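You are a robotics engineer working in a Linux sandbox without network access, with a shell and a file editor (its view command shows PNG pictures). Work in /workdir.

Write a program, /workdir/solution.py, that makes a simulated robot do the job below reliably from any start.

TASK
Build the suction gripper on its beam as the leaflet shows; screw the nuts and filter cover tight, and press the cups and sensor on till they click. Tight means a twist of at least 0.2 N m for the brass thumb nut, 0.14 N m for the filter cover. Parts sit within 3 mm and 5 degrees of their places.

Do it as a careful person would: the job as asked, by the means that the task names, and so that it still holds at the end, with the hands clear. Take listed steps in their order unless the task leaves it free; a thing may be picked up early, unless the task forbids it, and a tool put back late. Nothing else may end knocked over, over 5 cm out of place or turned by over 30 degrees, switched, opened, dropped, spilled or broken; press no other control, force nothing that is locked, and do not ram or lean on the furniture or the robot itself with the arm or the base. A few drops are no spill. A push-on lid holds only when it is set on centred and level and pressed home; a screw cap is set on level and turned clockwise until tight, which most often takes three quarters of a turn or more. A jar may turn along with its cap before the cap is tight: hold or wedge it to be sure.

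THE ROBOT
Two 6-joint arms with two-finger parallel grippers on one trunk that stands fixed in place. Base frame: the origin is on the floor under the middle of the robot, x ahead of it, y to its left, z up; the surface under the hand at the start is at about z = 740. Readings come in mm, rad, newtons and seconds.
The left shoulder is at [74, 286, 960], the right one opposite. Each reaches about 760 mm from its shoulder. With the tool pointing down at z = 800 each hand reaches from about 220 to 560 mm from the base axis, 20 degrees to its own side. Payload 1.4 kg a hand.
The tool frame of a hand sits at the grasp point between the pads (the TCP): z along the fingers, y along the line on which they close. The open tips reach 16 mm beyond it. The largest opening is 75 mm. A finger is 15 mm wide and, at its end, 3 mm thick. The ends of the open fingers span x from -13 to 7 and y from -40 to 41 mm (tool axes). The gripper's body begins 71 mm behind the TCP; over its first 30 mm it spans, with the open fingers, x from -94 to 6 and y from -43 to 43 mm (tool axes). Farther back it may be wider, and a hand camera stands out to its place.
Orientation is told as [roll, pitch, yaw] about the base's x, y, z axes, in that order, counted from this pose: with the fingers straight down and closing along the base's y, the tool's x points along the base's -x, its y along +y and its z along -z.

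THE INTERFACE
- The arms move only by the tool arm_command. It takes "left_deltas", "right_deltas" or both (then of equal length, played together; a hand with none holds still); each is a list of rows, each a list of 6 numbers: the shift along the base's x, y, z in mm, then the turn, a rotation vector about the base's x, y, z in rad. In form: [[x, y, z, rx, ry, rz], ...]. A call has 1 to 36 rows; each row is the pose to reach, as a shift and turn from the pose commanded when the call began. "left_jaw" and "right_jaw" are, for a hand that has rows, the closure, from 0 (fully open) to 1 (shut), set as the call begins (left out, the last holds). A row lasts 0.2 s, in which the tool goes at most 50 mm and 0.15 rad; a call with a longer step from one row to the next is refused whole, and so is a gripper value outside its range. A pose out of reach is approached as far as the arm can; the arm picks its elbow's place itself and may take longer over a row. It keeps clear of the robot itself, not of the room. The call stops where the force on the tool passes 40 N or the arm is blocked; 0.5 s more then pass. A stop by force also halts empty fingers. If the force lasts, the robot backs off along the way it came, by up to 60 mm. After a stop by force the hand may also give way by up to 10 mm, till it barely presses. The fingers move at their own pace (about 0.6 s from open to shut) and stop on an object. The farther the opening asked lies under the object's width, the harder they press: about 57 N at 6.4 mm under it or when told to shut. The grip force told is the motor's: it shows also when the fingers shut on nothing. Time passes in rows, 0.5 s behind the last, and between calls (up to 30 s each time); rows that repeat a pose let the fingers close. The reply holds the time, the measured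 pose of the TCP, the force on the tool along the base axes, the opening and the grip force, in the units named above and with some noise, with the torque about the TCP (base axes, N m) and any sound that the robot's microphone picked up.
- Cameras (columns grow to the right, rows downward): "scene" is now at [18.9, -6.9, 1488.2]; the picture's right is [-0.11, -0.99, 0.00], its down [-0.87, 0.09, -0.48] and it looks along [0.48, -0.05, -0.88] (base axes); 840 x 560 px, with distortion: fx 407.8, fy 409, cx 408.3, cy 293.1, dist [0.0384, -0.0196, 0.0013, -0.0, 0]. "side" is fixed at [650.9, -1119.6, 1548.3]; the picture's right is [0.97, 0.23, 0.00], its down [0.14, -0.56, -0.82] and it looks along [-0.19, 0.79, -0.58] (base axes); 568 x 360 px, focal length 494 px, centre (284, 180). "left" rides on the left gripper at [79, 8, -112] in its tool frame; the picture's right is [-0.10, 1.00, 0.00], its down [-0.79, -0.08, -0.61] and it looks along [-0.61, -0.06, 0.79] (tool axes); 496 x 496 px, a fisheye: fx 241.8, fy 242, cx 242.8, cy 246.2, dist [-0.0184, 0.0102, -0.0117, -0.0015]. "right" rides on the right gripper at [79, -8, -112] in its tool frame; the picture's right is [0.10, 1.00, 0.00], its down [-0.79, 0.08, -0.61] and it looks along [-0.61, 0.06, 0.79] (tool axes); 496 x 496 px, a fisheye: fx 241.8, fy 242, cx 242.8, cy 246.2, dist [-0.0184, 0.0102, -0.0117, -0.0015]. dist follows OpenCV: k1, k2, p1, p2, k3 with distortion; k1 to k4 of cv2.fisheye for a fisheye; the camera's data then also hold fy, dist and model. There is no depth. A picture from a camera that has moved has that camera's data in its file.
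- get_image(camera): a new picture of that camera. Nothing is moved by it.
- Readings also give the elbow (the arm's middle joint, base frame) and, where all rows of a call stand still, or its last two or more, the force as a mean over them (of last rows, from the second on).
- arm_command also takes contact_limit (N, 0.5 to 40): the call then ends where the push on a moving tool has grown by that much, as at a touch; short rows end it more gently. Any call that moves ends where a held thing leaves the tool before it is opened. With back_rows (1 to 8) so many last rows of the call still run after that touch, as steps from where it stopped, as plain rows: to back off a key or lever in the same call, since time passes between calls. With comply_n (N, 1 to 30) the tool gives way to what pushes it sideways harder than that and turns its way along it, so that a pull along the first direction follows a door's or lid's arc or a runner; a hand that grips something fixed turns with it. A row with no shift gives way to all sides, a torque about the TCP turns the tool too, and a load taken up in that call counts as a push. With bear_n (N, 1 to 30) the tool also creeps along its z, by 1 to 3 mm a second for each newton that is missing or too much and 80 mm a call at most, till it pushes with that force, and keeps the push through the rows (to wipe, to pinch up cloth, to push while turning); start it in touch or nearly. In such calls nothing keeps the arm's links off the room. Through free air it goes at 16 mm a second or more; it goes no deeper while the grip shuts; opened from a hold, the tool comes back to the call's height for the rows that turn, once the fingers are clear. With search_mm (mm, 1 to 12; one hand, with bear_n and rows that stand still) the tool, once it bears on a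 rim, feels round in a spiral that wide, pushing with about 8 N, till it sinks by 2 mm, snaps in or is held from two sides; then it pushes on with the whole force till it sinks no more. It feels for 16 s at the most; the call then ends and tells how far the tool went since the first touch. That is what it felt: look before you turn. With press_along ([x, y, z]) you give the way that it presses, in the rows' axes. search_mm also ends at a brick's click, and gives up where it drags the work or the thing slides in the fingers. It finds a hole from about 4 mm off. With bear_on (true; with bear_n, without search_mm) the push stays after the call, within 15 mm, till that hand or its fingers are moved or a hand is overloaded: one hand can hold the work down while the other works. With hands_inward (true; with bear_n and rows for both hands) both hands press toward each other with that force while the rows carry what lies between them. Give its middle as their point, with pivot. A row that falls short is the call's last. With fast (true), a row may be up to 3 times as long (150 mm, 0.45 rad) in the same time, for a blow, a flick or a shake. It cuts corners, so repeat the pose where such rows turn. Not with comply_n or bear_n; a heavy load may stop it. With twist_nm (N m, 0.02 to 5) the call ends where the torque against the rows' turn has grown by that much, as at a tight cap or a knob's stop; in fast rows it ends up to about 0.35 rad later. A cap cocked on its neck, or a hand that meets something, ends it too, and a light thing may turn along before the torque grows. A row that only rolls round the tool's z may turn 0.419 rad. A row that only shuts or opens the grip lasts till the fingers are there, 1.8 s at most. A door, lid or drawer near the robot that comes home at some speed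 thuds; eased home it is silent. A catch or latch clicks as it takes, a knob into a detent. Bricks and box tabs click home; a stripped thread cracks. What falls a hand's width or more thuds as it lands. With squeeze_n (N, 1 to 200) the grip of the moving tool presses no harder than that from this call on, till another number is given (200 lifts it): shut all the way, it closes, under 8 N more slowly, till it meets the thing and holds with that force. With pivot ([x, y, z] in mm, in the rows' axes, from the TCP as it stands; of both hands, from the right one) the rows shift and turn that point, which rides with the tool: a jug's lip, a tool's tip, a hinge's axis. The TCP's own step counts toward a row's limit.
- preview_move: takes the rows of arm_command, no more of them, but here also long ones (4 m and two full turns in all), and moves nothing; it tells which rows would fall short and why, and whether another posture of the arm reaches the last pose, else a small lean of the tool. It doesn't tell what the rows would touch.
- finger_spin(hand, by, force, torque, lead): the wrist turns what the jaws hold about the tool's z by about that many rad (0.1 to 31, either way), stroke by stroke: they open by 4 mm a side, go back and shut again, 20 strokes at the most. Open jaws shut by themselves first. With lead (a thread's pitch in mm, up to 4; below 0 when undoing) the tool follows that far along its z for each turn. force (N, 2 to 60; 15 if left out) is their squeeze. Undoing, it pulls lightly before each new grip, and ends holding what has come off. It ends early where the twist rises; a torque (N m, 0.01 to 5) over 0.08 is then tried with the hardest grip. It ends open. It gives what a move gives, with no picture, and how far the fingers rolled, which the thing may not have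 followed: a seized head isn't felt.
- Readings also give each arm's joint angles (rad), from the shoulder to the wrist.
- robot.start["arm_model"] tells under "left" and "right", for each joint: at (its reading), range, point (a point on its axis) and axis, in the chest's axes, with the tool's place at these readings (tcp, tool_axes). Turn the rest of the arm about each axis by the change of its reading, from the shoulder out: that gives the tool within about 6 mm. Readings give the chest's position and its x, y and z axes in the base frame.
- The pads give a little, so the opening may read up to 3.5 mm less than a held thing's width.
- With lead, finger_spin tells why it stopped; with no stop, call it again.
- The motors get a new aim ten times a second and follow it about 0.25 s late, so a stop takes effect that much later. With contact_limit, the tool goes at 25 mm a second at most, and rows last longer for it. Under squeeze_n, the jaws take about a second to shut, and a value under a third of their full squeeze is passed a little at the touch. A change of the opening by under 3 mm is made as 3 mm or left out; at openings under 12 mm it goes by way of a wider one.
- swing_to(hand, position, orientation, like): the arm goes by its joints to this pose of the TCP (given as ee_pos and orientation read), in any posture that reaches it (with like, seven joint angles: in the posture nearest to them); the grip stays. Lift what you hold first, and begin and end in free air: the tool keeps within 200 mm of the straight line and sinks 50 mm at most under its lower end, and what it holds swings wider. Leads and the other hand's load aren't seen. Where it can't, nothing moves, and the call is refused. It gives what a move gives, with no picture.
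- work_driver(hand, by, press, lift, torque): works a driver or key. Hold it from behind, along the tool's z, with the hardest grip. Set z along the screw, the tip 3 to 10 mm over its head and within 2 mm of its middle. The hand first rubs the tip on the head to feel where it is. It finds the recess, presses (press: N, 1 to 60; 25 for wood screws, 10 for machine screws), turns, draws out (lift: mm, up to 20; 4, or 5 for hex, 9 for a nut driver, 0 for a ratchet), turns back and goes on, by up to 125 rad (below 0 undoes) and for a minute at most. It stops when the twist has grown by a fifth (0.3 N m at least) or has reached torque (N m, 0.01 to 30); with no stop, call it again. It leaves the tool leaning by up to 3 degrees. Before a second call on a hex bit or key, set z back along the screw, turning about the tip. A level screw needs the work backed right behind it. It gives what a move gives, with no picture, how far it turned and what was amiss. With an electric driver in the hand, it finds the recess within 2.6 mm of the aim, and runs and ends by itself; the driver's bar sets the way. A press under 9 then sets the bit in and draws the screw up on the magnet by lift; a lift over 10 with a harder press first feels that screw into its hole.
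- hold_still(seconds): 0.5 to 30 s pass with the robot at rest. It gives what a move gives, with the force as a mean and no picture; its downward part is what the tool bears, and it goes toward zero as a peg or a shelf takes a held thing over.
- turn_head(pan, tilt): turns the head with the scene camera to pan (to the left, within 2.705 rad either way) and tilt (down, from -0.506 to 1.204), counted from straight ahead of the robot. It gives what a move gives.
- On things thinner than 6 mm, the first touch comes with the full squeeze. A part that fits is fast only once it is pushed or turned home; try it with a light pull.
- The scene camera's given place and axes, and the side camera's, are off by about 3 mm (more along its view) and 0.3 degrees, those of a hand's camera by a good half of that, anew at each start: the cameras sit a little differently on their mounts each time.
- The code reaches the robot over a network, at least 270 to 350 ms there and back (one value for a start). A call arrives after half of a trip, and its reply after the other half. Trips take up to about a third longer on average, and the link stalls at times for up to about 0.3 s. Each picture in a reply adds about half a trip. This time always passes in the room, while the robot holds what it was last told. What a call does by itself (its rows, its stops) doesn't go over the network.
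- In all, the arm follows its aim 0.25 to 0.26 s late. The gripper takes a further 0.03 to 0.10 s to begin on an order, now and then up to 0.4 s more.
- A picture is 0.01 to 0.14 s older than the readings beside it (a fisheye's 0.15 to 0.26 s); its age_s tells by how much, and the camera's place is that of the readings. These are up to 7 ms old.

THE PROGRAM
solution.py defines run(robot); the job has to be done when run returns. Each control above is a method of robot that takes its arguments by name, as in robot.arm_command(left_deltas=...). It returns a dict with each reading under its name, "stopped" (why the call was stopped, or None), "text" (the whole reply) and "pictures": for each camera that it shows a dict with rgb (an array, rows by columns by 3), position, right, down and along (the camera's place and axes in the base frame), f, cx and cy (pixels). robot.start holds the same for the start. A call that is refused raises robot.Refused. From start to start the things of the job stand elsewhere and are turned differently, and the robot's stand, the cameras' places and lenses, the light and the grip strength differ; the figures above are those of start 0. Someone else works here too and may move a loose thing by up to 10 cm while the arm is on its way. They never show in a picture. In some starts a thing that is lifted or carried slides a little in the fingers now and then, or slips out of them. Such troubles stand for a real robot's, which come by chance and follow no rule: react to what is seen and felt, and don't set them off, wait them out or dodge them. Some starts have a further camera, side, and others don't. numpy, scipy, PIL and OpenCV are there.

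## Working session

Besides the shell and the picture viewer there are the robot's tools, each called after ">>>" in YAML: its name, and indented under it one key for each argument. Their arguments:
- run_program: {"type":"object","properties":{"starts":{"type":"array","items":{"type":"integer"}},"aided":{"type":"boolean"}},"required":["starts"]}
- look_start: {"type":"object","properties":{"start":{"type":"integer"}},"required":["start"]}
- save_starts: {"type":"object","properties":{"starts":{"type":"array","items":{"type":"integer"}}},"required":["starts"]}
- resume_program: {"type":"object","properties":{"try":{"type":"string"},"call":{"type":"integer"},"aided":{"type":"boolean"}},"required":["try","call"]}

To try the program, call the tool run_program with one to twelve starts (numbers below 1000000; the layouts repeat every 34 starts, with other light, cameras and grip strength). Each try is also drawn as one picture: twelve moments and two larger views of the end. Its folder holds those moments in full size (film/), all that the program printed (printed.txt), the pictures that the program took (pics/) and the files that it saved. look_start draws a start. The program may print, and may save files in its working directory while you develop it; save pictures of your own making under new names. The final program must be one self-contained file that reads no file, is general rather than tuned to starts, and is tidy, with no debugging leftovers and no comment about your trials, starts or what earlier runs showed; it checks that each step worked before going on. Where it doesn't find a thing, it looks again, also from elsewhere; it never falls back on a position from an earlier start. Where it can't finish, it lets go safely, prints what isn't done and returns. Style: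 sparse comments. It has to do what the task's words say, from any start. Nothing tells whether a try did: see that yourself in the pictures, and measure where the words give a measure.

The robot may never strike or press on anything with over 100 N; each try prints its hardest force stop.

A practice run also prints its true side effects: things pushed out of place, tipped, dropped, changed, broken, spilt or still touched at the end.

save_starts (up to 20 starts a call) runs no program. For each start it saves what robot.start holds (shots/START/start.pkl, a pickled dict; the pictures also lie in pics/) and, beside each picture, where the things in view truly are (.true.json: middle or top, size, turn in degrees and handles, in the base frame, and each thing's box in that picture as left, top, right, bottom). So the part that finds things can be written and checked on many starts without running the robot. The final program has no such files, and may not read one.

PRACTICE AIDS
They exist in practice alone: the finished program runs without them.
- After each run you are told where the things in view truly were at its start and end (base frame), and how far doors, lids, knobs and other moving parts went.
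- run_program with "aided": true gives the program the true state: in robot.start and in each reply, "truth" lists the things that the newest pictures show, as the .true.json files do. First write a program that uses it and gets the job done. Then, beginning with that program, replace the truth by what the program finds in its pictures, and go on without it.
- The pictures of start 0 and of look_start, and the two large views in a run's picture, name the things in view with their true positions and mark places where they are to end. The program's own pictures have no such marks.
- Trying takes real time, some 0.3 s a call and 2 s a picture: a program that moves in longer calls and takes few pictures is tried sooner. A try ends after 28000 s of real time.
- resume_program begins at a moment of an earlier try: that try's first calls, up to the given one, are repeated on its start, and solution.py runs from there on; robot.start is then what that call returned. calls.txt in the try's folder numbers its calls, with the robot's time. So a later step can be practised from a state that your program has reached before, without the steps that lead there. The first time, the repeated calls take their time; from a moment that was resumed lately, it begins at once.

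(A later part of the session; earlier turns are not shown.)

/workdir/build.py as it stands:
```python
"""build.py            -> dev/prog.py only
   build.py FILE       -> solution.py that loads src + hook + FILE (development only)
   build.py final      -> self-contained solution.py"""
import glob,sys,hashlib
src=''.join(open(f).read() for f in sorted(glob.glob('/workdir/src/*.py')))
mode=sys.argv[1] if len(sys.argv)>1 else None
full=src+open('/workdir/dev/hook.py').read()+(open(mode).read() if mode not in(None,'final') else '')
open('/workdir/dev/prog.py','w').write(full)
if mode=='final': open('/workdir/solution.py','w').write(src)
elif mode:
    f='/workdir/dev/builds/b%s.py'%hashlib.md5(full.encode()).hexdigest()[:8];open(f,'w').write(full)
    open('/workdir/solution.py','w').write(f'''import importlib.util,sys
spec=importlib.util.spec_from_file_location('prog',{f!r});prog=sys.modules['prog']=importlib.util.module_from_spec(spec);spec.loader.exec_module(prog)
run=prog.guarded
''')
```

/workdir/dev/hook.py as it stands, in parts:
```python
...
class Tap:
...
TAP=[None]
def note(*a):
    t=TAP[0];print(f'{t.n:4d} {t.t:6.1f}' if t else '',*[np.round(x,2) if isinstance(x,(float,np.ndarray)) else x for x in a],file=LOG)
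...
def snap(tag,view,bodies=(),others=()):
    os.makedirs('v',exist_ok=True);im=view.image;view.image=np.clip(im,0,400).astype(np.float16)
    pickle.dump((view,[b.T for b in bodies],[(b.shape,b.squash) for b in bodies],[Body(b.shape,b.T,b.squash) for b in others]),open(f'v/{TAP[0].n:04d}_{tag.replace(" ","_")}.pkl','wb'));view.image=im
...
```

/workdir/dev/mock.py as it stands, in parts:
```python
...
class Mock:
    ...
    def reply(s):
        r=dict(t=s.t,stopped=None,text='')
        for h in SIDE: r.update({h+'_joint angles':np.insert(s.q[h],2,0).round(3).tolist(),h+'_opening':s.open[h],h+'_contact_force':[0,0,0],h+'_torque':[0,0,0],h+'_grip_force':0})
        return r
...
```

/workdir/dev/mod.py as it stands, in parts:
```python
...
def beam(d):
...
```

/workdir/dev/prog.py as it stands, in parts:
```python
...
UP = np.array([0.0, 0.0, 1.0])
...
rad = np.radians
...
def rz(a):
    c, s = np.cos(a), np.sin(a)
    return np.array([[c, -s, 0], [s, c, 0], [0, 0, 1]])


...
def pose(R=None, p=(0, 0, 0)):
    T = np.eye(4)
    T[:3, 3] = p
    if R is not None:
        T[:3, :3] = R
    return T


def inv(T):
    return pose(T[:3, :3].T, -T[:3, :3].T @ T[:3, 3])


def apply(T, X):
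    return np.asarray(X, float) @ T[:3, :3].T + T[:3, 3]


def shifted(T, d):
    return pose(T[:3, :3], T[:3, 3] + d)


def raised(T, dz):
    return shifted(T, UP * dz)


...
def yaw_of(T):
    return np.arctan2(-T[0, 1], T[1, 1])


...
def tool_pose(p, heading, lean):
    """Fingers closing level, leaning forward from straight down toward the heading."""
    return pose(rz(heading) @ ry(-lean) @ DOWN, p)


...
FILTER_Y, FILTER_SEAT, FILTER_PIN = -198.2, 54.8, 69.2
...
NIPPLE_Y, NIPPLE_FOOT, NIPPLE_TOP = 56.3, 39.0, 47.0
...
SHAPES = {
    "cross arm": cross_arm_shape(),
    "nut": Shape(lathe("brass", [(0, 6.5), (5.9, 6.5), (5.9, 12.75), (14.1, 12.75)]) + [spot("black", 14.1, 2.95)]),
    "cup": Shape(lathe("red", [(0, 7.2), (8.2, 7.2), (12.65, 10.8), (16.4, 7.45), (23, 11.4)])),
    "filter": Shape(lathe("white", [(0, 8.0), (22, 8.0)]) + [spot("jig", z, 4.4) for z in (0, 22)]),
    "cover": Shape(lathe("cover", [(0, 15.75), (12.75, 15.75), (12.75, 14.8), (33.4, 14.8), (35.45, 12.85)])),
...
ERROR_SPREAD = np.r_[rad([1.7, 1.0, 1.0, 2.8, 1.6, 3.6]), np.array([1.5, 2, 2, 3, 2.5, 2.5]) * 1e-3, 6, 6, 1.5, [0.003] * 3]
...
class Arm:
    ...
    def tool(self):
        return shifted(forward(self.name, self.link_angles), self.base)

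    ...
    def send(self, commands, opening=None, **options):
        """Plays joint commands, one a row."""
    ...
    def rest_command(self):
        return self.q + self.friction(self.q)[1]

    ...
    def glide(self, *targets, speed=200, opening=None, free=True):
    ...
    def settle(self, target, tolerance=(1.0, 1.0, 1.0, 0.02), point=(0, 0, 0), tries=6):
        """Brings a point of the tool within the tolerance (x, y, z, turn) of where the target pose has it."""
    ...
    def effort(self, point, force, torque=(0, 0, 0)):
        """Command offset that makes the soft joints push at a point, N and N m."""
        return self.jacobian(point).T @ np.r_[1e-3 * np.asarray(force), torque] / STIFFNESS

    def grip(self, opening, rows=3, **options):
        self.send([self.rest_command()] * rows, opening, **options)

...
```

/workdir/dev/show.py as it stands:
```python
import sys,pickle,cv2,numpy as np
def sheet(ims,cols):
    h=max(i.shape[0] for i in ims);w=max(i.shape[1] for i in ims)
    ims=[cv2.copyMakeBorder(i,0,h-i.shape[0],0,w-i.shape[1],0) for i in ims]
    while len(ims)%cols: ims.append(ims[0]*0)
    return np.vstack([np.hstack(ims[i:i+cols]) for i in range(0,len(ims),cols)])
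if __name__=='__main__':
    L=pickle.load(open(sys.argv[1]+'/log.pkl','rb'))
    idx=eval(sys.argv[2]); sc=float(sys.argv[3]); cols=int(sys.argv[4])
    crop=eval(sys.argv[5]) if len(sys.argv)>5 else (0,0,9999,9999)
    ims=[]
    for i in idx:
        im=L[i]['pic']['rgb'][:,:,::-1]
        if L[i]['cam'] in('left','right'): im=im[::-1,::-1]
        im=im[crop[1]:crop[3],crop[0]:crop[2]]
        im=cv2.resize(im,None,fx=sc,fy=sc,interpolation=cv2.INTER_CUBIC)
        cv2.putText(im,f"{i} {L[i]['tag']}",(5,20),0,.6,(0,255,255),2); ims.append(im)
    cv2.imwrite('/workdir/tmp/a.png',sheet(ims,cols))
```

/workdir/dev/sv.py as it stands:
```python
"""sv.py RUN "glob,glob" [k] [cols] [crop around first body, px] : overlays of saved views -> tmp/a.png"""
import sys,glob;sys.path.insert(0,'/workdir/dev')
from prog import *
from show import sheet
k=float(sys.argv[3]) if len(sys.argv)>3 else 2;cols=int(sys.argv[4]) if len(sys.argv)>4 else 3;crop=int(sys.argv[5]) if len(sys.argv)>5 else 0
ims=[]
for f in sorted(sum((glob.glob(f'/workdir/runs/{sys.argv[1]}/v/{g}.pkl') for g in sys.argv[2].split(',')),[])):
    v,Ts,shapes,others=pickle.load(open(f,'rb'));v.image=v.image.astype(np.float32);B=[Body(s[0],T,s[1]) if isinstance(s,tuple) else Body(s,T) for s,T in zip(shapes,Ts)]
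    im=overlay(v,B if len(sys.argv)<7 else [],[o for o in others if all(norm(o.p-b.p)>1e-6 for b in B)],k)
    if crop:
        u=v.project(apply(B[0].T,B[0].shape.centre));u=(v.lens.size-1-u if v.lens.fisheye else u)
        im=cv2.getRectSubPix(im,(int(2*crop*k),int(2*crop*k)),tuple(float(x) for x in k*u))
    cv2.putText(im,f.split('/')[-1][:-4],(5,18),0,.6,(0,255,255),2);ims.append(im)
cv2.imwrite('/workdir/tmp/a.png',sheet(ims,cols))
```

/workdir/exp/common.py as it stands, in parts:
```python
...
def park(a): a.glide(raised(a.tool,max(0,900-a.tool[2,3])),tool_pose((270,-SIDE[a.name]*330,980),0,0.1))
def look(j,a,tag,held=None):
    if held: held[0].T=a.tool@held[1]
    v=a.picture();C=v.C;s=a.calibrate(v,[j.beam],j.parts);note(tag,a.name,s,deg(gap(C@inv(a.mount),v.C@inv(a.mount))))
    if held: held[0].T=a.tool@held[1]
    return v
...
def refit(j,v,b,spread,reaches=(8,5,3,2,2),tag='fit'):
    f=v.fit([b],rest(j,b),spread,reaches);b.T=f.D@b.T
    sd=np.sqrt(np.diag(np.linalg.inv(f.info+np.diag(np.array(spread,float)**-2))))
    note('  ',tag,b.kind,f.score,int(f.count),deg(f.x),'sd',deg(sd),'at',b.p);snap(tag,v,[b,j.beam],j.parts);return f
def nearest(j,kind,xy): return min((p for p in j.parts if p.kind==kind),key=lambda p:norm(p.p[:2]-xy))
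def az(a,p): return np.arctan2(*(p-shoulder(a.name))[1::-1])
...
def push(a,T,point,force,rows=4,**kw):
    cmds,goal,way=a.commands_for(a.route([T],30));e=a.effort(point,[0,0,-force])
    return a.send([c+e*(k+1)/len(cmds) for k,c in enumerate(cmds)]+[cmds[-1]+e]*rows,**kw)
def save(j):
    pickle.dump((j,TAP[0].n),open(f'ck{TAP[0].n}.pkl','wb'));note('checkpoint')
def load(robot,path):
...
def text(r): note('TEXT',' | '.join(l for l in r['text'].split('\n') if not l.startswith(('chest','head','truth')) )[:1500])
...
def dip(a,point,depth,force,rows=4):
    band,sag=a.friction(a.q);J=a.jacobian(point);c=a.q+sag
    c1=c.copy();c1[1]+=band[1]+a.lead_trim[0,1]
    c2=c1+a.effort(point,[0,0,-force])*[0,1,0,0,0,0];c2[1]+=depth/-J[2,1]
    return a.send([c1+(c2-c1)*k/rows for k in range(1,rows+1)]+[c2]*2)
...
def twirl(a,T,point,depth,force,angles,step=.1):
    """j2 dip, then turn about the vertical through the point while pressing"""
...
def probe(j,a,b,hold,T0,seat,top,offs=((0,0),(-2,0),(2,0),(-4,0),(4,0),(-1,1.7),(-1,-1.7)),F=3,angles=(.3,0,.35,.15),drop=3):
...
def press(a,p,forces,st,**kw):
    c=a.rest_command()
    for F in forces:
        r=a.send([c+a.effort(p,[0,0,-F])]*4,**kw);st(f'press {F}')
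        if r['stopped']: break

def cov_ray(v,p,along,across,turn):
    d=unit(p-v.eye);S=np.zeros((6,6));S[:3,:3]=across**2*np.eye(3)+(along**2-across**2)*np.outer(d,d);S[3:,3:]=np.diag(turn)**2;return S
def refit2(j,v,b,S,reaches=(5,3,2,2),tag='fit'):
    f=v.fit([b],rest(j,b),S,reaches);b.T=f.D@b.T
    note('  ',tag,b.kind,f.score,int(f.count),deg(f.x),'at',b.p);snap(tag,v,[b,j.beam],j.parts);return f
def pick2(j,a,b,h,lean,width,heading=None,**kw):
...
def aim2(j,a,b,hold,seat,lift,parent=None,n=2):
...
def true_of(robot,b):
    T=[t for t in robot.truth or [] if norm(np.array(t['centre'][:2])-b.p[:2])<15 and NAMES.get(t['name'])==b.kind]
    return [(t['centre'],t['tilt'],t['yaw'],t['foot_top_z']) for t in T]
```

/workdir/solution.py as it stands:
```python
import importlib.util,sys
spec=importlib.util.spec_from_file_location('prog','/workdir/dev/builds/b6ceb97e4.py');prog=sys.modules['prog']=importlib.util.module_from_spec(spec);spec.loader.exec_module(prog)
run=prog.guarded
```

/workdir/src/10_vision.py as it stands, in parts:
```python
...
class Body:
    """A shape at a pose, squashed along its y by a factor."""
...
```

```bash
cd /workdir; cat runs/028_start0/log.txt | cut -c1-220; python3 dev/sv.py 028_start0 "*held*,*_on" 5 5 32
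```

```text
 212  542.2 cal left 0.78 [-0.35 -0.34  0.05 -0.09  0.1   0.11]
 214  546.7 cal left 0.7 [-0.27 -0.08 -0.61  0.    0.08 -0.09]
 216  552.3 cal left 0.76 [-0.25 -0.05 -0.4   0.13  0.02 -0.12]
 218  556.9 cal left 0.74 [-0.13  0.57 -0.82  0.19  0.09 -0.11]
 218  556.9 checkpoint
 220  560.7 over left 0.56 [ 1.57  1.45  1.48 -0.2  -0.31  0.3 ]
 220  560.7    over cup 0.83 105 [-0.51  1.85  0.   -0.    0.    0.  ] sd [0.23 0.2  0.01 0.01 0.01 0.01] at [401.49 168.85 740.  ]
 222  563.5 near left 0.81 [-1.03  0.2  -0.73  0.08  0.2  -0.05]
 222  563.5    near cup 0.61 141 [ 0.45  0.88  0.   -0.    0.    0.  ] sd [0.22 0.19 0.01 0.01 0.01 0.01] at [401.94 169.73 740.  ]
 222  563.5    free z [-0.04  0.04  0.06]
 229  575.0 at grasp [ 0.11  0.34 -0.89 -0.08  0.43  0.09]
 230  577.0 closed 12.9 56.6 [ 0.05  0.18 -0.89 -0.13  0.45  0.07]
 231  579.5 opening 12.9
 233  583.1 aim left 0.66 [ 0.76  1.56  0.01  0.05 -0.11  0.4 ]
 233  583.1    parent cross arm 0.56 221 [ 0.05 -0.57  0.02  0.06  0.02  1.73] sd [0.23 0.12 0.1  0.16 0.17 0.16] at [493.07 117.91 774.62]
 233  583.1    free [-0.25  0.1  -1.35 -0.03  0.01 -0.  ]
 233  583.1    held cup 0.31 81 [-0.66  0.29 -0.84 -0.11 -0.09  0.  ] at [548.77 117.89 830.63]
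 233  583.1 off [-0.59 -1.78 17.03]
 235  586.0 aim left 0.68 [ 0.06 -0.14  0.23 -0.02 -0.09 -0.07]
 235  586.0    parent cross arm 0.58 212 [ 0.03  0.24 -0.01 -0.04  0.01  0.1 ] sd [0.22 0.12 0.1  0.16 0.17 0.16] at [493.09 118.15 774.6 ]
 235  586.0    free [-0.08  0.04 -1.39 -0.05  0.01 -0.01]
 235  586.0    held cup 0.35 81 [-0.59  0.29 -0.77 -0.12 -0.1   0.  ] at [548.84 119.49 824.02]
 235  586.0 off [-0.54 -0.55 10.45]
 235  586.0 checkpoint
 241  596.1 == 3
 241  596.1 hover [2.95 0.21 9.37] tilt [ 0.12 -0.22] F [-1.81  0.29  0.1 ] 12.9
 242  598.1  dip [2.83 0.21 6.87] tilt [ 0.33 -0.3 ] F [-6.47  0.41  4.04] 12.9
 243  598.1 on left 0.68 [-0.21 -0.29  0.32 -0.03 -0.06 -0.11]
 243  598.1 [([551.0, 115.0, 833.0], 1, 133.0, [821.0, 844.0])] [([494.0, 115.0, 799.0], 0, -88.0, [775.0, 823.0])]
 244  602.8  twirl [1.59 0.33 7.15] tilt [ 0.1  -0.41] F [3.87 0.78 2.9 ] 12.9
 248  609.6 == 2
 248  609.6 hover [ 2.84 -0.03  9.12] tilt [ 0.08 -0.33] F [-2.12 -0.03 -0.3 ] 12.9
 249  611.6  dip [ 4.22 -0.02  7.59] tilt [ 0.03 -0.31] F [-6.24  0.4   3.49] 12.9
 250  611.6 on left 0.66 [-0.1  -0.12 -0.08  0.03 -0.08 -0.12]
 250  611.6 [([553.0, 115.0, 833.0], 1, 132.0, [821.0, 844.0])] [([494.0, 115.0, 799.0], 1, -88.0, [774.0, 823.0])]
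 251  616.2  twirl [ 1.37 -0.22  7.4 ] tilt [-0.02 -0.32] F [5.12 0.28 1.7 ] 12.9
 255  623.3 == 1
 255  623.3 hover [1.23 0.   9.82] tilt [ 0.2 -0.5] F [ 1.19  0.54 -0.7 ] 12.9
 256  625.3  dip [0.41 0.05 7.58] tilt [ 0.49 -0.62] F [-4.01  0.12  3.47] 12.9
 257  625.3 on left 0.73 [ 0.3  -0.44  0.72 -0.09 -0.12 -0.01]
 257  625.3 [([550.0, 116.0, 833.0], 2, 132.0, [821.0, 845.0])] [([493.0, 115.0, 798.0], 0, -88.0, [775.0, 822.0])]
 258  629.9  twirl [ 1.15 -0.47  7.44] tilt [-0.19 -0.27] F [4.93 0.21 3.3 ] 12.8
 261  635.4 == 0
 261  635.4 hover [0.33 0.04 8.86] tilt [0.37 0.08] F [-1.22 -0.45  1.2 ] 12.8
 262  637.5  dip [0.98 0.05 7.72] tilt [0.38 0.07] F [-6.01  0.23  3.72] 12.8
 263  637.5 on left 0.7 [ 0.24  0.36  0.32 -0.05 -0.05  0.26]
 263  637.5 [([550.0, 117.0, 833.0], 1, 133.0, [821.0, 845.0])] [([493.0, 115.0, 799.0], 0, -88.0, [775.0, 823.0])]
 264  642.1  twirl [-0.2   1.12  6.32] tilt [-0.32 -0.27] F [4.17 0.25 2.5 ] 12.8
 267  647.4 == -1
 267  647.4 hover [-0.64 -0.07 10.21] tilt [-0.13 -0.04] F [0.73 0.91 0.3 ] 12.8
 268  649.5  dip [-0.06  0.04  7.63] tilt [-0.02 -0.12] F [-6.21  0.08  3.38] 12.8
 269  649.5 on left 0.7 [-0.26 -0.63  0.02  0.02 -0.05 -0.24]
 269  649.5 [([548.0, 116.0, 833.0], 1, 131.0, [821.0, 844.0])] [([494.0, 115.0, 799.0], 1, -88.0, [774.0, 823.0])]
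 270  654.1  twirl [-1.13 -0.35  6.47] tilt [-0.11 -0.21] F [5.53 1.18 3.  ] 12.8
 276  663.9 == -2
 276  663.9 hover [-1.08  0.04  9.7 ] tilt [-0.1  -0.34] F [ 0.71  0.69 -0.1 ] 12.8
 277  666.0  dip [-1.31  0.04  7.73] tilt [ 0.07 -0.4 ] F [-4.62  0.22  3.48] 12.8
 278  666.0 on left 0.73 [ 0.76 -0.01  0.85 -0.07 -0.2   0.06]
 278  666.0 [([549.0, 117.0, 833.0], 1, 131.0, [821.0, 845.0])] [([493.0, 115.0, 799.0], 0, -88.0, [775.0, 822.0])]
 279  670.6  twirl [-0.19  0.38  7.43] tilt [-0.58 -0.17] F [5.32 0.89 3.3 ] 12.8
 281  672.7 end left 0.74 [-0.11  0.22  0.24 -0.04  0.05  0.18]
 281  672.7    held cup 0.34 81 [-0.23 -0.21 -0.15 -0.34  0.33  0.  ] at [547.48 120.91 827.65]
```

View /workdir/tmp/a.png

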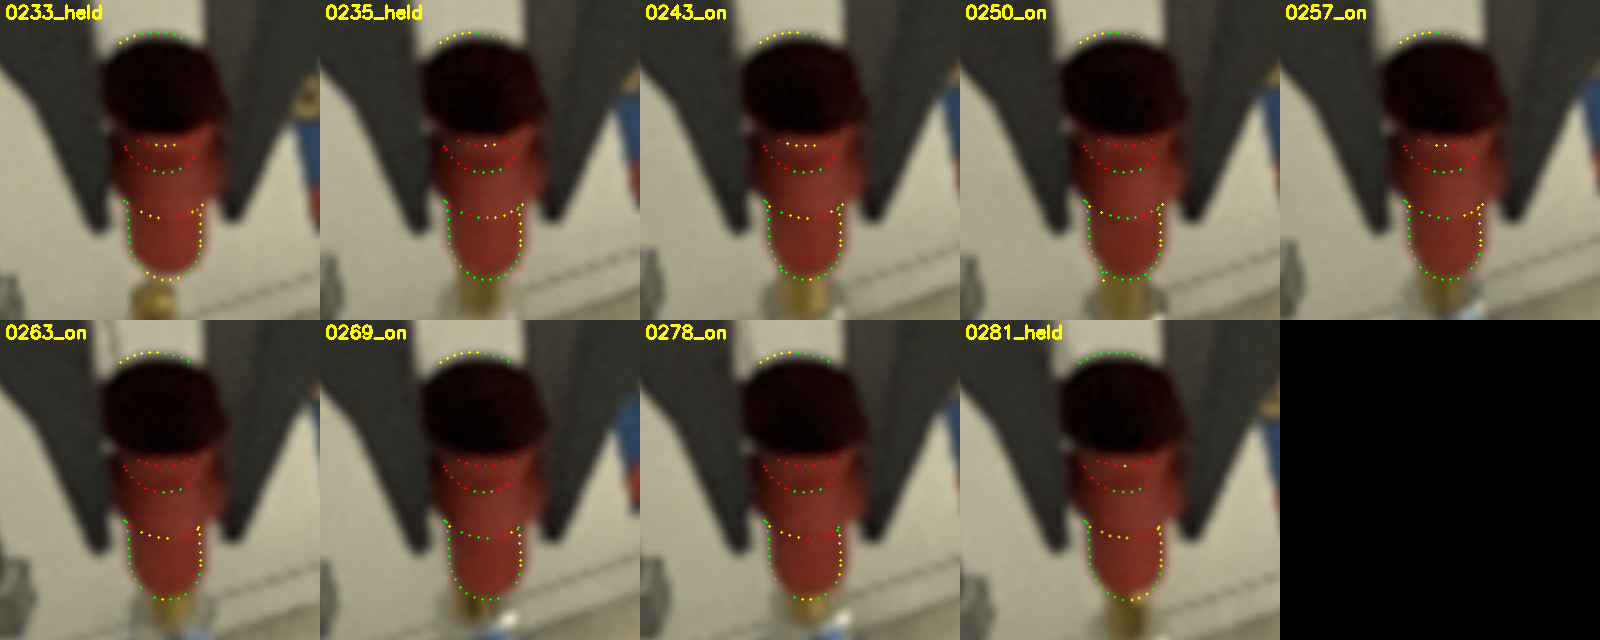

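```bash
cd /workdir; cat > exp/e16.py <<'EOF'
exec(open('/workdir/exp/common.py').read())
def run(robot):
    robot=TAP[0]=Tap(robot);j=load(robot,'028_start0/ck235.pkl')
    a=j.arms['left'];b,hold,parent,s=j.held
    seat=lambda:pose(None,apply(parent.T,[0,s*NIPPLE_Y,NIPPLE_FOOT]))
    T0=pose(rz(az(a,seat()[:3,3])-yaw_of(inv(hold))),seat()[:3,3])@inv(hold);R=rz(yaw_of(T0))
    def st(tag): note(tag,((a.tool@hold)[:3,3]-seat()[:3,3])@R,'tilt',np.degrees((a.tool@hold)[:2,2]),'F',a.force@R,a.opening)
    T=shifted(T0,R@[.6,.6,9.7]);a.settle(T,(.3,.3,.8,.02),hold[:3,3],tries=5);st('hover')
    twirl(a,shifted(T0,R@[0,.6,7]),(a.tool@hold)[:3,3],2.5,3,[.2,-.2,0]);st(' twirl')
    p=(a.tool@hold)[:3,3];c=a.rest_command()
    for F in(6,9,12,15,18,21,24,28):
        r=a.send([c+a.effort(p,[0,0,-F])]*4);st(f'press {F}')
        v=look(j,a,'on',(b,hold));snap('on',v,[b,parent],j.parts);note(true_of(robot,b),true_of(robot,parent))
        if 'sound' in r['text'] or 'click' in r['text']: text(r);break
    for F in(12,6,0): r=a.send([c+a.effort(p,[0,0,-F])]*2);st(f'ease {F}')
    a.grip(0);st('relaxed');a.grip(40);b.T=seat();b.squash=1
    v=look(j,a,'open');refit(j,v,b,[1,1,3,.02,.02,1e-4],(5,3,2,2),'cup');note('cup height',b.p-seat()[:3,3],true_of(robot,b))
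    a.glide(raised(a.tool,50),speed=80,free=False);save(j)
EOF
python3 build.py exp/e16.py; grep -n "" runs/028_start0/calls.txt | sed -n '1,3p;236,238p' | cut -c1-150
```

```text
1:1 4.2 s arm_command
2:2 6.3 s arm_command
3:3 6.6 s get_image
236:236 588.6 s arm_command
237:237 590.0 s arm_command
238:238 591.5 s arm_command
```

>>> resume_program:
  try: "runs/028_start0"
  call: 235
  aided: true

```text
start 0: the program ran to its end; ended at 623 s after 27 calls; force stops 0; side effects: none; picture: runs/029_start0/film.png
truly, at the start (base frame, mm): blue cross arm middle [405.0, -115.0, 763.0], turned 9.0 degrees; blue cross arm middle [310.0, 76.0, 763.0], turned -177.0 degrees; blue cross arm middle [464.0, 390.0, 763.0], turned -78.0 degrees; blue cross arm middle [340.0, 307.0, 763.0], turned 0.0 degrees; white filter element middle [619.0, -170.0, 751.0], turned -147.0 degrees; brass thumb nut middle [623.0, 378.0, 747.0], turned 13.0 degrees; red suction cup middle [541.0, -432.0, 751.0], turned -36.0 degrees; red suction cup middle [660.0, -262.0, 751.0], turned 101.0 degrees; brass thumb nut middle [556.0, 32.0, 747.0], turned 22.0 degrees; red suction cup middle [293.0, -297.0, 751.0], turned 53.0 degrees; red suction cup middle [359.0, 77.0, 751.0], turned 28.0 degrees; brass thumb nut middle [296.0, 233.0, 747.0], turned 169.0 degrees; red suction cup middle [572.0, -247.0, 751.0], turned 80.0 degrees; red suction cup middle [246.0, -141.0, 751.0], turned -121.0 degrees; brass thumb nut middle [644.0, 333.0, 747.0], turned 169.0 degrees; red suction cup middle [402.0, 167.0, 751.0], turned 134.0 degrees
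truly, at the end (base frame, mm): blue cross arm middle [493.0, -162.0, 798.0], turned -89.0 degrees; blue cross arm middle [310.0, 76.0, 763.0], turned -177.0 degrees; blue cross arm middle [464.0, 390.0, 763.0], turned -78.0 degrees; blue cross arm middle [493.0, 115.0, 798.0], turned -88.0 degrees; white filter element middle [619.0, -170.0, 751.0], turned -147.0 degrees; brass thumb nut middle [623.0, 378.0, 747.0], turned 13.0 degrees; red suction cup middle [541.0, -432.0, 751.0], turned -36.0 degrees; red suction cup middle [660.0, -262.0, 751.0], turned 101.0 degrees; brass thumb nut middle [556.0, 32.0, 747.0], turned 22.0 degrees; red suction cup middle [293.0, -297.0, 751.0], turned 53.0 degrees; red suction cup middle [359.0, 77.0, 751.0], turned 28.0 degrees; brass thumb nut middle [493.0, 116.0, 803.0], turned 144.0 degrees; red suction cup middle [572.0, -247.0, 751.0], turned 80.0 degrees; red suction cup middle [246.0, -141.0, 751.0], turned -121.0 degrees; brass thumb nut middle [644.0, 333.0, 747.0], turned 169.0 degrees; red suction cup middle [547.0, 112.0, 830.0], turned 128.0 degrees
```

```bash
cd /workdir; cat runs/029_start0/log.txt | cut -c1-260; python3 dev/sv.py 029_start0 "*_cup,*_on" 2.5 5 64
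```

```text
 238  590.9 hover [0.74 0.4  9.98] tilt [-0.5  -0.23] F [-0.33 -0.55  0.  ] 12.9
 239  595.0  twirl [0.51 0.48 8.95] tilt [-0.34 -0.31] F [ 5.66 -0.05  4.3 ] 12.9
 240  596.6 press 6 [0.17 0.37 8.16] tilt [-0.17 -0.33] F [1.35 0.4  4.45] 12.9
 241  596.6 on left 0.72 [ 0.01 -0.18 -0.05 -0.02 -0.05  0.03]
 241  596.6 [([549.0, 116.0, 833.0], 1, 133.0, [822.0, 845.0])] [([493.0, 115.0, 799.0], 0, -88.0, [775.0, 822.0])]
 242  598.9 press 9 [-0.5   0.19  6.86] tilt [-0.1 -0.4] F [2.09 0.52 6.18] 12.9
 243  598.9 on left 0.67 [ 0.86 -0.37  0.42 -0.06 -0.27  0.  ]
 243  598.9 [([550.0, 116.0, 832.0], 1, 133.0, [821.0, 844.0])] [([494.0, 115.0, 799.0], 1, -88.0, [774.0, 823.0])]
 244  601.1 press 12 [0.69 0.13 6.31] tilt [-0.35 -0.34] F [0.71 0.73 7.93] 12.9
 245  601.1 on left 0.61 [ 0.34 -0.12  0.12 -0.03 -0.14 -0.01]
 245  601.1 [([550.0, 116.0, 832.0], 1, 133.0, [820.0, 843.0])] [([494.0, 115.0, 799.0], 2, -88.0, [773.0, 824.0])]
 246  603.3 press 15 [1.61 0.89 4.05] tilt [-0.55 -0.53] F [-0.57  0.15 11.  ] 12.9
 247  603.3 on left 0.5 [ 0.95 -0.34  0.54 -0.08 -0.26  0.  ]
 247  603.3 [([551.0, 116.0, 830.0], 1, 133.0, [819.0, 842.0])] [([495.0, 115.0, 799.0], 4, -88.0, [771.0, 827.0])]
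 248  605.5 press 18 [2.17 1.22 3.49] tilt [-0.68 -0.6 ] F [-2.09  0.58 14.14] 12.9
 249  605.5 on left 0.52 [ 0.48 -0.25  0.12 -0.05 -0.14 -0.01]
 249  605.5 [([551.0, 116.0, 830.0], 1, 133.0, [819.0, 842.0])] [([495.0, 115.0, 799.0], 4, -88.0, [771.0, 827.0])]
 250  607.8 press 21 [2.58 1.13 3.55] tilt [-0.77 -0.56] F [-1.41  0.56 17.45] 12.9
 251  607.8 on left 0.51 [ 0.07 -0.07 -0.08 -0.02 -0.04 -0.01]
 251  607.8 [([551.0, 116.0, 830.0], 1, 133.0, [819.0, 842.0])] [([495.0, 115.0, 799.0], 4, -88.0, [771.0, 827.0])]
 252  610.0 press 24 [1.3  1.07 1.77] tilt [-0.49 -0.66] F [-0.91  0.37 20.22] 12.9
 253  610.0 on left 0.52 [ 1.02 -0.33  0.71 -0.08 -0.26  0.01]
 253  610.0 [([551.0, 116.0, 830.0], 1, 133.0, [819.0, 842.0])] [([495.0, 115.0, 799.0], 4, -88.0, [771.0, 827.0])]
 254  612.2 press 28 [0.34 1.1  0.88] tilt [-0.34 -0.72] F [-1.13  0.13 24.19] 12.9
 255  612.2 on left 0.52 [ 1.81 -0.6   1.23 -0.14 -0.42  0.01]
 255  612.2 [([551.0, 116.0, 830.0], 1, 133.0, [819.0, 842.0])] [([495.0, 115.0, 799.0], 4, -88.0, [771.0, 827.0])]
 256  614.3 ease 12 [5.64 1.18 4.94] tilt [-1.4  -0.35] F [ 0.84  0.63 12.2 ] 12.9
 257  615.5 ease 6 [6.44 1.19 5.32] tilt [-1.56 -0.29] F [ 0.88 -0.95  6.7 ] 12.9
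 258  616.8 ease 0 [7.62 1.15 8.25] tilt [-1.81 -0.18] F [-0.67  0.07  1.1 ] 12.9
 259  618.2 relaxed [7.67 1.15 8.75] tilt [-1.81 -0.18] F [-3.23  0.07  0.63] 12.9
 261  619.7 open left 0.0 [ 0.  0.  0.  0. -0. -0.]
 261  619.7    cup cup 0.05 139 [-0.08 -0.05 -0.36  0.02 -0.09 -0.  ] sd [0.95 0.74 1.14 1.09 1.11 0.01] at [549.3  119.99 813.21]
 261  619.7 cup height [-0.08 -0.05 -0.36] [([547.0, 112.0, 830.0], 28, 128.0, [813.0, 847.0])]
 262  622.9 checkpoint
```

View /workdir/tmp/a.png

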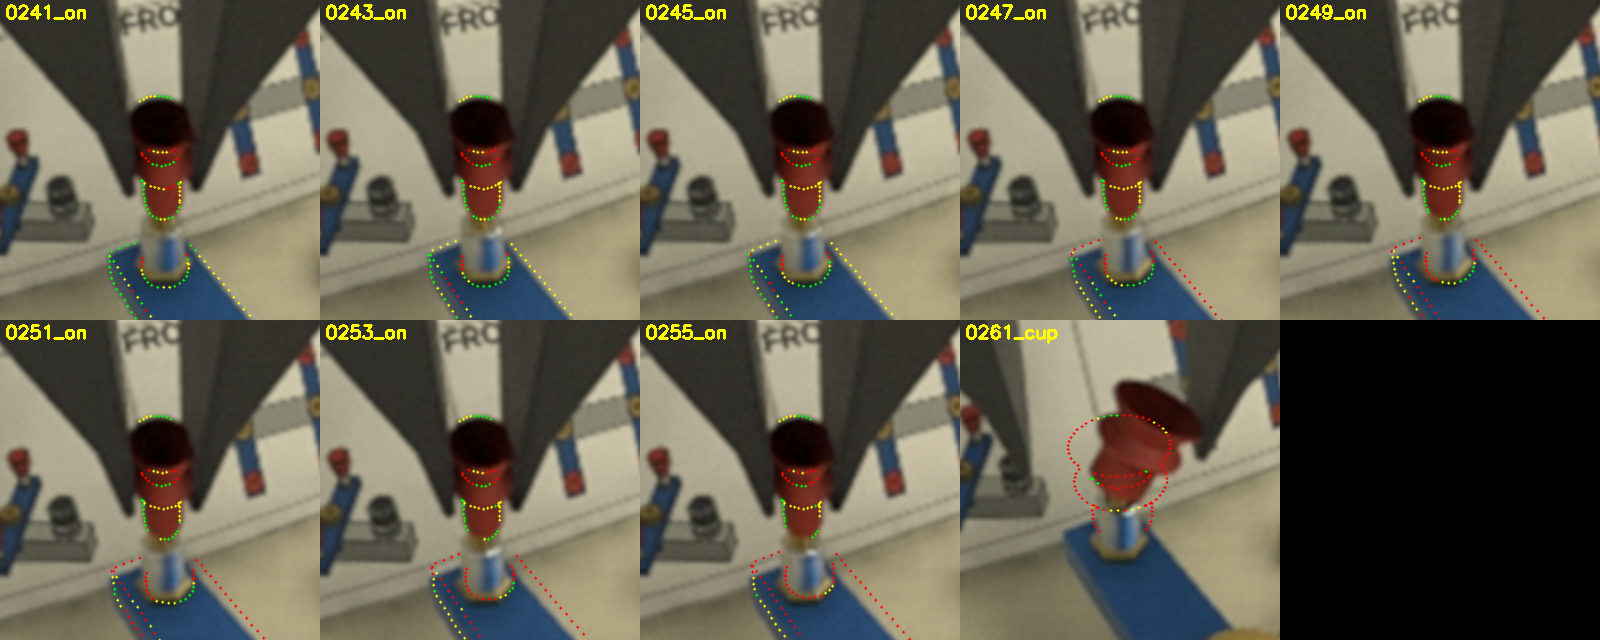

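```bash
cd /workdir; cat > exp/e17.py <<'EOF'
exec(open('/workdir/exp/common.py').read())
def run(robot):
    robot=TAP[0]=Tap(robot);j=load(robot,'028_start0/ck235.pkl')
    a=j.arms['left'];b,hold,parent,s=j.held
    seat=lambda:pose(None,apply(parent.T,[0,s*NIPPLE_Y,NIPPLE_FOOT]))
    T0=pose(rz(az(a,seat()[:3,3])-yaw_of(inv(hold))),seat()[:3,3])@inv(hold);R=rz(yaw_of(T0))
    def st(tag): note(tag,((a.tool@hold)[:3,3]-seat()[:3,3])@R,'tilt',np.degrees((a.tool@hold)[:2,2]),'F',a.force@R,a.opening,a.reply['left_grip_force'])
    def see(tag):
        v=look(j,a,tag,(b,hold));refit(j,v,parent,[.3,.3,.1,.003,.003,.03],(3,2,2),'parent');snap(tag,v,[b,parent],j.parts);note(true_of(robot,b),true_of(robot,parent));st(tag);return v
    a.grip(20.5,rows=5);st('light');b.squash=(a.opening+.8)/22.8
    v=see('light');refit2(j,v,b,cov_ray(v,b.p,.05,1.5,[.03,.03,1e-4]),(5,3,2,2),'held');hold=inv(a.tool)@b.T
    T0=pose(rz(az(a,seat()[:3,3])-yaw_of(inv(hold))),seat()[:3,3])@inv(hold)
    for k in range(2):
        T0[:3,3]+=seat()[:3,3]-(T0@hold)[:3,3]
        a.settle(shifted(T0,R@[.4,0,9.2]),(.3,.3,.6,.02),hold[:3,3],tries=6);see('hover')
    twirl(a,shifted(T0,R@[0,0,7]),(a.tool@hold)[:3,3],2.5,2,[.2,-.2,0]);see('twirl')
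    j.held=(b,hold,parent,s);save(j)
    a.grip(20.5);a.grip(30);b.squash=1;see('open')
    a.glide(raised(a.tool,10),speed=40,free=False);b.T=seat()
    v=look(j,a,'open');refit(j,v,b,[1,1,5,.05,.05,1e-4],(8,5,3,2,2),'cup');note('cup height',b.p-seat()[:3,3],true_of(robot,b));save(j)
EOF
python3 build.py exp/e17.py
```

```text
(no output)
```

>>> resume_program:
  try: "runs/028_start0"
  call: 235
  aided: true

```text
start 0: the program ran to its end; ended at 615 s after 20 calls; force stops 0; side effects: none; picture: runs/030_start0/film.png
truly, at the start (base frame, mm): blue cross arm middle [405.0, -115.0, 763.0], turned 9.0 degrees; blue cross arm middle [310.0, 76.0, 763.0], turned -177.0 degrees; blue cross arm middle [464.0, 390.0, 763.0], turned -78.0 degrees; blue cross arm middle [340.0, 307.0, 763.0], turned 0.0 degrees; white filter element middle [619.0, -170.0, 751.0], turned -147.0 degrees; brass thumb nut middle [623.0, 378.0, 747.0], turned 13.0 degrees; red suction cup middle [541.0, -432.0, 751.0], turned -36.0 degrees; red suction cup middle [660.0, -262.0, 751.0], turned 101.0 degrees; brass thumb nut middle [556.0, 32.0, 747.0], turned 22.0 degrees; red suction cup middle [293.0, -297.0, 751.0], turned 53.0 degrees; red suction cup middle [359.0, 77.0, 751.0], turned 28.0 degrees; brass thumb nut middle [296.0, 233.0, 747.0], turned 169.0 degrees; red suction cup middle [572.0, -247.0, 751.0], turned 80.0 degrees; red suction cup middle [246.0, -141.0, 751.0], turned -121.0 degrees; brass thumb nut middle [644.0, 333.0, 747.0], turned 169.0 degrees; red suction cup middle [402.0, 167.0, 751.0], turned 134.0 degrees
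truly, at the end (base frame, mm): blue cross arm middle [493.0, -161.0, 798.0], turned -89.0 degrees; blue cross arm middle [310.0, 76.0, 763.0], turned -177.0 degrees; blue cross arm middle [464.0, 390.0, 763.0], turned -78.0 degrees; blue cross arm middle [493.0, 115.0, 798.0], turned -88.0 degrees; white filter element middle [619.0, -170.0, 751.0], turned -147.0 degrees; brass thumb nut middle [623.0, 378.0, 747.0], turned 13.0 degrees; red suction cup middle [541.0, -432.0, 751.0], turned -36.0 degrees; red suction cup middle [660.0, -262.0, 751.0], turned 101.0 degrees; brass thumb nut middle [556.0, 32.0, 747.0], turned 22.0 degrees; red suction cup middle [293.0, -297.0, 751.0], turned 53.0 degrees; red suction cup middle [359.0, 77.0, 751.0], turned 28.0 degrees; brass thumb nut middle [493.0, 116.0, 803.0], turned 144.0 degrees; red suction cup middle [572.0, -247.0, 751.0], turned 80.0 degrees; red suction cup middle [246.0, -141.0, 751.0], turned -121.0 degrees; brass thumb nut middle [644.0, 333.0, 747.0], turned 169.0 degrees; red suction cup middle [549.0, 117.0, 827.0], turned 128.0 degrees
```

```bash
cd /workdir; cat runs/030_start0/log.txt | cut -c1-200; python3 dev/sv.py 030_start0 "*" 4 4 48
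```

```text
 236  588.9 light [-0.32 -0.7  10.45] tilt [-0.17 -0.02] F [-0.52  0.01  0.07] 20.4 1.4
 237  588.9 light left 0.69 [-0.01 -0.02  0.11 -0.01 -0.05 -0.01]
 237  588.9    parent cross arm 0.56 206 [ 0.01  0.09 -0.01 -0.02  0.01 -0.04] sd [0.22 0.12 0.1  0.17 0.17 0.17] at [493.11 118.25 774.6 ]
 237  588.9 [([548.0, 116.0, 833.0], 4, 132.0, [821.0, 845.0])] [([493.0, 115.0, 798.0], 0, -88.0, [775.0, 822.0])]
 237  588.9 light [-0.3  -0.79 10.58] tilt [-0.22 -0.02] F [-0.52  0.01  0.07] 20.4 1.4
 237  588.9    held cup 0.24 89 [-0.43 -0.23 -0.33  0.28 -0.13  0.  ] at [548.42 119.24 823.8 ]
 244  598.2 hover left 0.67 [-0.26 -0.35 -0.09 -0.07  0.02  0.07]
 244  598.2    parent cross arm 0.49 204 [ 0.04  0.56 -0.02 -0.07  0.01 -0.24] sd [0.23 0.13 0.1  0.17 0.17 0.18] at [493.15 118.81 774.58]
 244  598.2 [([549.0, 116.0, 833.0], 4, 133.0, [821.0, 846.0])] [([493.0, 115.0, 798.0], 0, -88.0, [775.0, 822.0])]
 244  598.2 hover [ 1.1  -0.94 10.15] tilt [-0.64 -0.2 ] F [-0.55 -0.52  0.3 ] 20.4 2.2
 248  603.2 hover left 0.7 [-0.03 -0.24  0.19 -0.04 -0.03  0.01]
 248  603.2    parent cross arm 0.55 206 [ 0.02 -0.19  0.    0.01  0.02  0.27] sd [0.22 0.12 0.1  0.17 0.17 0.17] at [493.17 118.61 774.58]
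 248  603.2 [([549.0, 117.0, 833.0], 5, 132.0, [821.0, 846.0])] [([493.0, 115.0, 798.0], 0, -88.0, [775.0, 822.0])]
 248  603.2 hover [ 0.63 -0.26 10.09] tilt [-0.71 -0.58] F [-1.4  -0.83  0.5 ] 20.4 0.5
 250  607.8 twirl left 0.68 [-0.18  0.15 -0.29 -0.01  0.05  0.08]
 250  607.8    parent cross arm 0.52 206 [ 0.05 -0.52  0.02  0.05  0.   -0.07] sd [0.21 0.13 0.1  0.17 0.17 0.18] at [493.21 118.09 774.6 ]
 250  607.8 [([549.0, 117.0, 827.0], 4, 128.0, [815.0, 839.0])] [([493.0, 115.0, 798.0], 0, -88.0, [775.0, 822.0])]
 250  607.8 twirl [-1.51 -0.27  3.57] tilt [ 0.12 -0.62] F [7.11 1.23 1.1 ] 21.1 4.9
 250  607.8 checkpoint
 253  611.3 open left 0.69 [ 0.04  0.08  0.04 -0.01 -0.02  0.05]
 253  611.3    parent cross arm 0.54 207 [ 0.01  0.02 -0.   -0.01  0.01 -0.12] sd [0.21 0.12 0.1  0.17 0.16 0.16] at [493.23 118.11 774.6 ]
 253  611.3 [([549.0, 117.0, 827.0], 0, 128.0, [815.0, 838.0])] [([493.0, 115.0, 798.0], 0, -88.0, [775.0, 822.0])]
 253  611.3 open [-1.51 -0.19  3.38] tilt [ 0.17 -0.62] F [-0.86  0.02 -0.38] 30.1 0.0
 255  613.9 open left 0.71 [ 0.23 -0.02  0.4  -0.04 -0.07  0.04]
 255  613.9    cup cup 0.64 129 [ 0.27  0.06  0.95 -0.05  0.16  0.  ] sd [0.79 0.44 0.77 1.21 1.61 0.01] at [549.83 119.89 814.47]
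 255  613.9 cup height [0.27 0.06 0.95] [([549.0, 117.0, 827.0], 0, 128.0, [815.0, 838.0])]
 255  613.9 checkpoint
```

View /workdir/tmp/a.png

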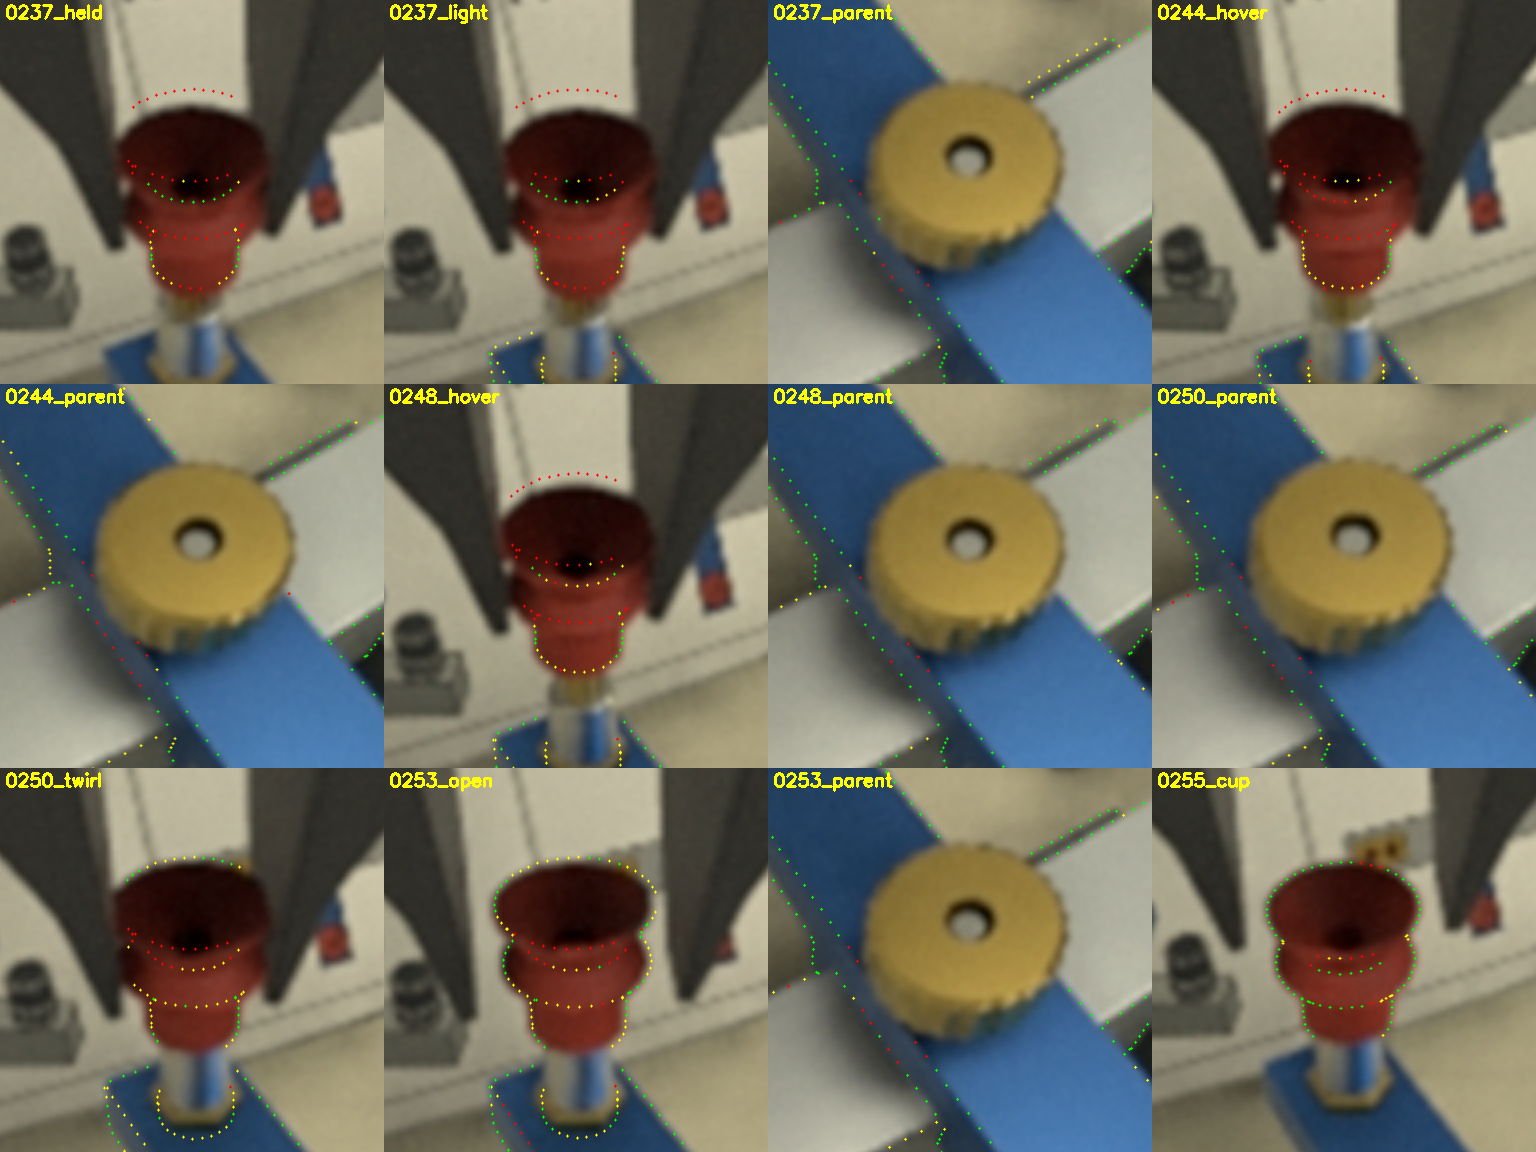

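```bash
cd /workdir; cat > exp/e18.py <<'EOF'
exec(open('/workdir/exp/common.py').read())
def run(robot):
    robot=TAP[0]=Tap(robot);j=load(robot,'030_start0/ck255.pkl')
    a=j.arms['left'];b,hold,parent,s=j.held
    seat=lambda:pose(None,apply(parent.T,[0,s*NIPPLE_Y,NIPPLE_FOOT]))
    TIP=np.array([2.,0,16]);hd=az(a,b.p);R=rz(hd)
    G=lambda z:tool_pose(b.p+UP*z,hd,rad(20))@pose(None,-TIP)
    def st(tag): note(tag,(apply(a.tool,TIP)-b.p)@R,'F',a.force@R,a.opening)
    a.glide(G(34),speed=60);a.grip(0,rows=4,squeeze_n=10);a.glide(G(22),speed=40);a.settle(G(22),(.8,.8,1,.03),TIP);st('over')
    dip(a,apply(a.tool,TIP),4,3);st('dip')
    p=apply(a.tool,TIP);c=a.rest_command()
    for F in(6,9,12,15,18,21,24,28):
        r=a.send([c+a.effort(p,[0,0,-F])]*3);st(f'press {F}')
        v=look(j,a,'on');snap('on',v,[b,parent],j.parts);note(true_of(robot,b),true_of(robot,parent))
        if 'sound' in r['text'] or 'click' in r['text']: text(r);break
    for F in(F*.6,F*.3,0): r=a.send([c+a.effort(p,[0,0,-F])]*2);st(f'ease {F}')
    a.glide(raised(a.tool,15),speed=40,free=False);a.glide(raised(a.tool,8),speed=40,opening=50)
    v=look(j,a,'open');refit(j,v,b,[1,1,3,.02,.02,1e-4],(5,3,2,2),'cup');note('cup height',b.p-seat()[:3,3],true_of(robot,b))
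    park(a);save(j)
    a=j.arms['right'];a.doubt=a.doubt+np.diag(ERROR_SPREAD*.15)**2
    bx,by=j.beam.p[:2];g=-1
    for p,hd,ln in(((bx-120,g*200,960),0,10),((bx-40,by+g*170,890),-g*.9,25),((bx-30,by+g*170,890),g*.6,25),((bx,by+g*60,890),-g*.5,38)):
        a.glide(tool_pose(p,hd,rad(ln)),opening=75);look(j,a,'cal')
    b=nearest(j,'filter',(0,0));b.T[2,3]=740
    hold=pick2(j,a,b,16,rad(25),16,squeeze_n=15)
    seat=lambda:j.beam.T@pose(None,(0,FILTER_Y,FILTER_SEAT))
    hold,goal=aim2(j,a,b,hold,seat,FILTER_PIN-FILTER_SEAT)
    st=probe(j,a,b,hold,goal(0),seat,FILTER_PIN-FILTER_SEAT,angles=(.15,-.15,0),drop=2.5)
    push(a,goal(0),(a.tool@hold)[:3,3],3,rows=2);st('down')
    press(a,(a.tool@hold)[:3,3],(6,10,14),st);a.grip(0);st('relaxed');a.grip(36);b.T=seat()
    a.glide(raised(a.tool,30),speed=60,free=False)
    v=look(j,a,'open');refit(j,v,b,[1,1,3,.02,.02,1e-4],(5,3,2,2),'filter');note('height',b.p-seat()[:3,3],true_of(robot,b));save(j)
    b=Body(SHAPES['cover'],pose(None,pickle.load(open('/workdir/tmp/refined.pkl','rb'))[1][-2].p));b.kind='cover';b.T[2,3]=740;j.parts.append(b)
    hold=pick2(j,a,b,24,rad(15),31,squeeze_n=25)
    seat=lambda:j.beam.T@pose(None,(0,FILTER_Y,48.5))
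    hold,goal=aim2(j,a,b,hold,seat,30)
    a.settle(goal(31),(.6,.6,1.5,.02),hold[:3,3]);a.glide(goal(9),speed=30)
    j.held=(b,hold);save(j)
    try: st=probe(j,a,b,hold,goal(0),seat,6.3,angles=(.3,0),drop=1.5,offs=((0,0),(-2,0),(2,0)))
    except Trouble as e: note(e)
    v=look(j,a,'on',(b,hold));snap('on',v,[b,j.beam],j.parts);save(j)
EOF
python3 build.py exp/e18.py
```

```text
(no output)
```

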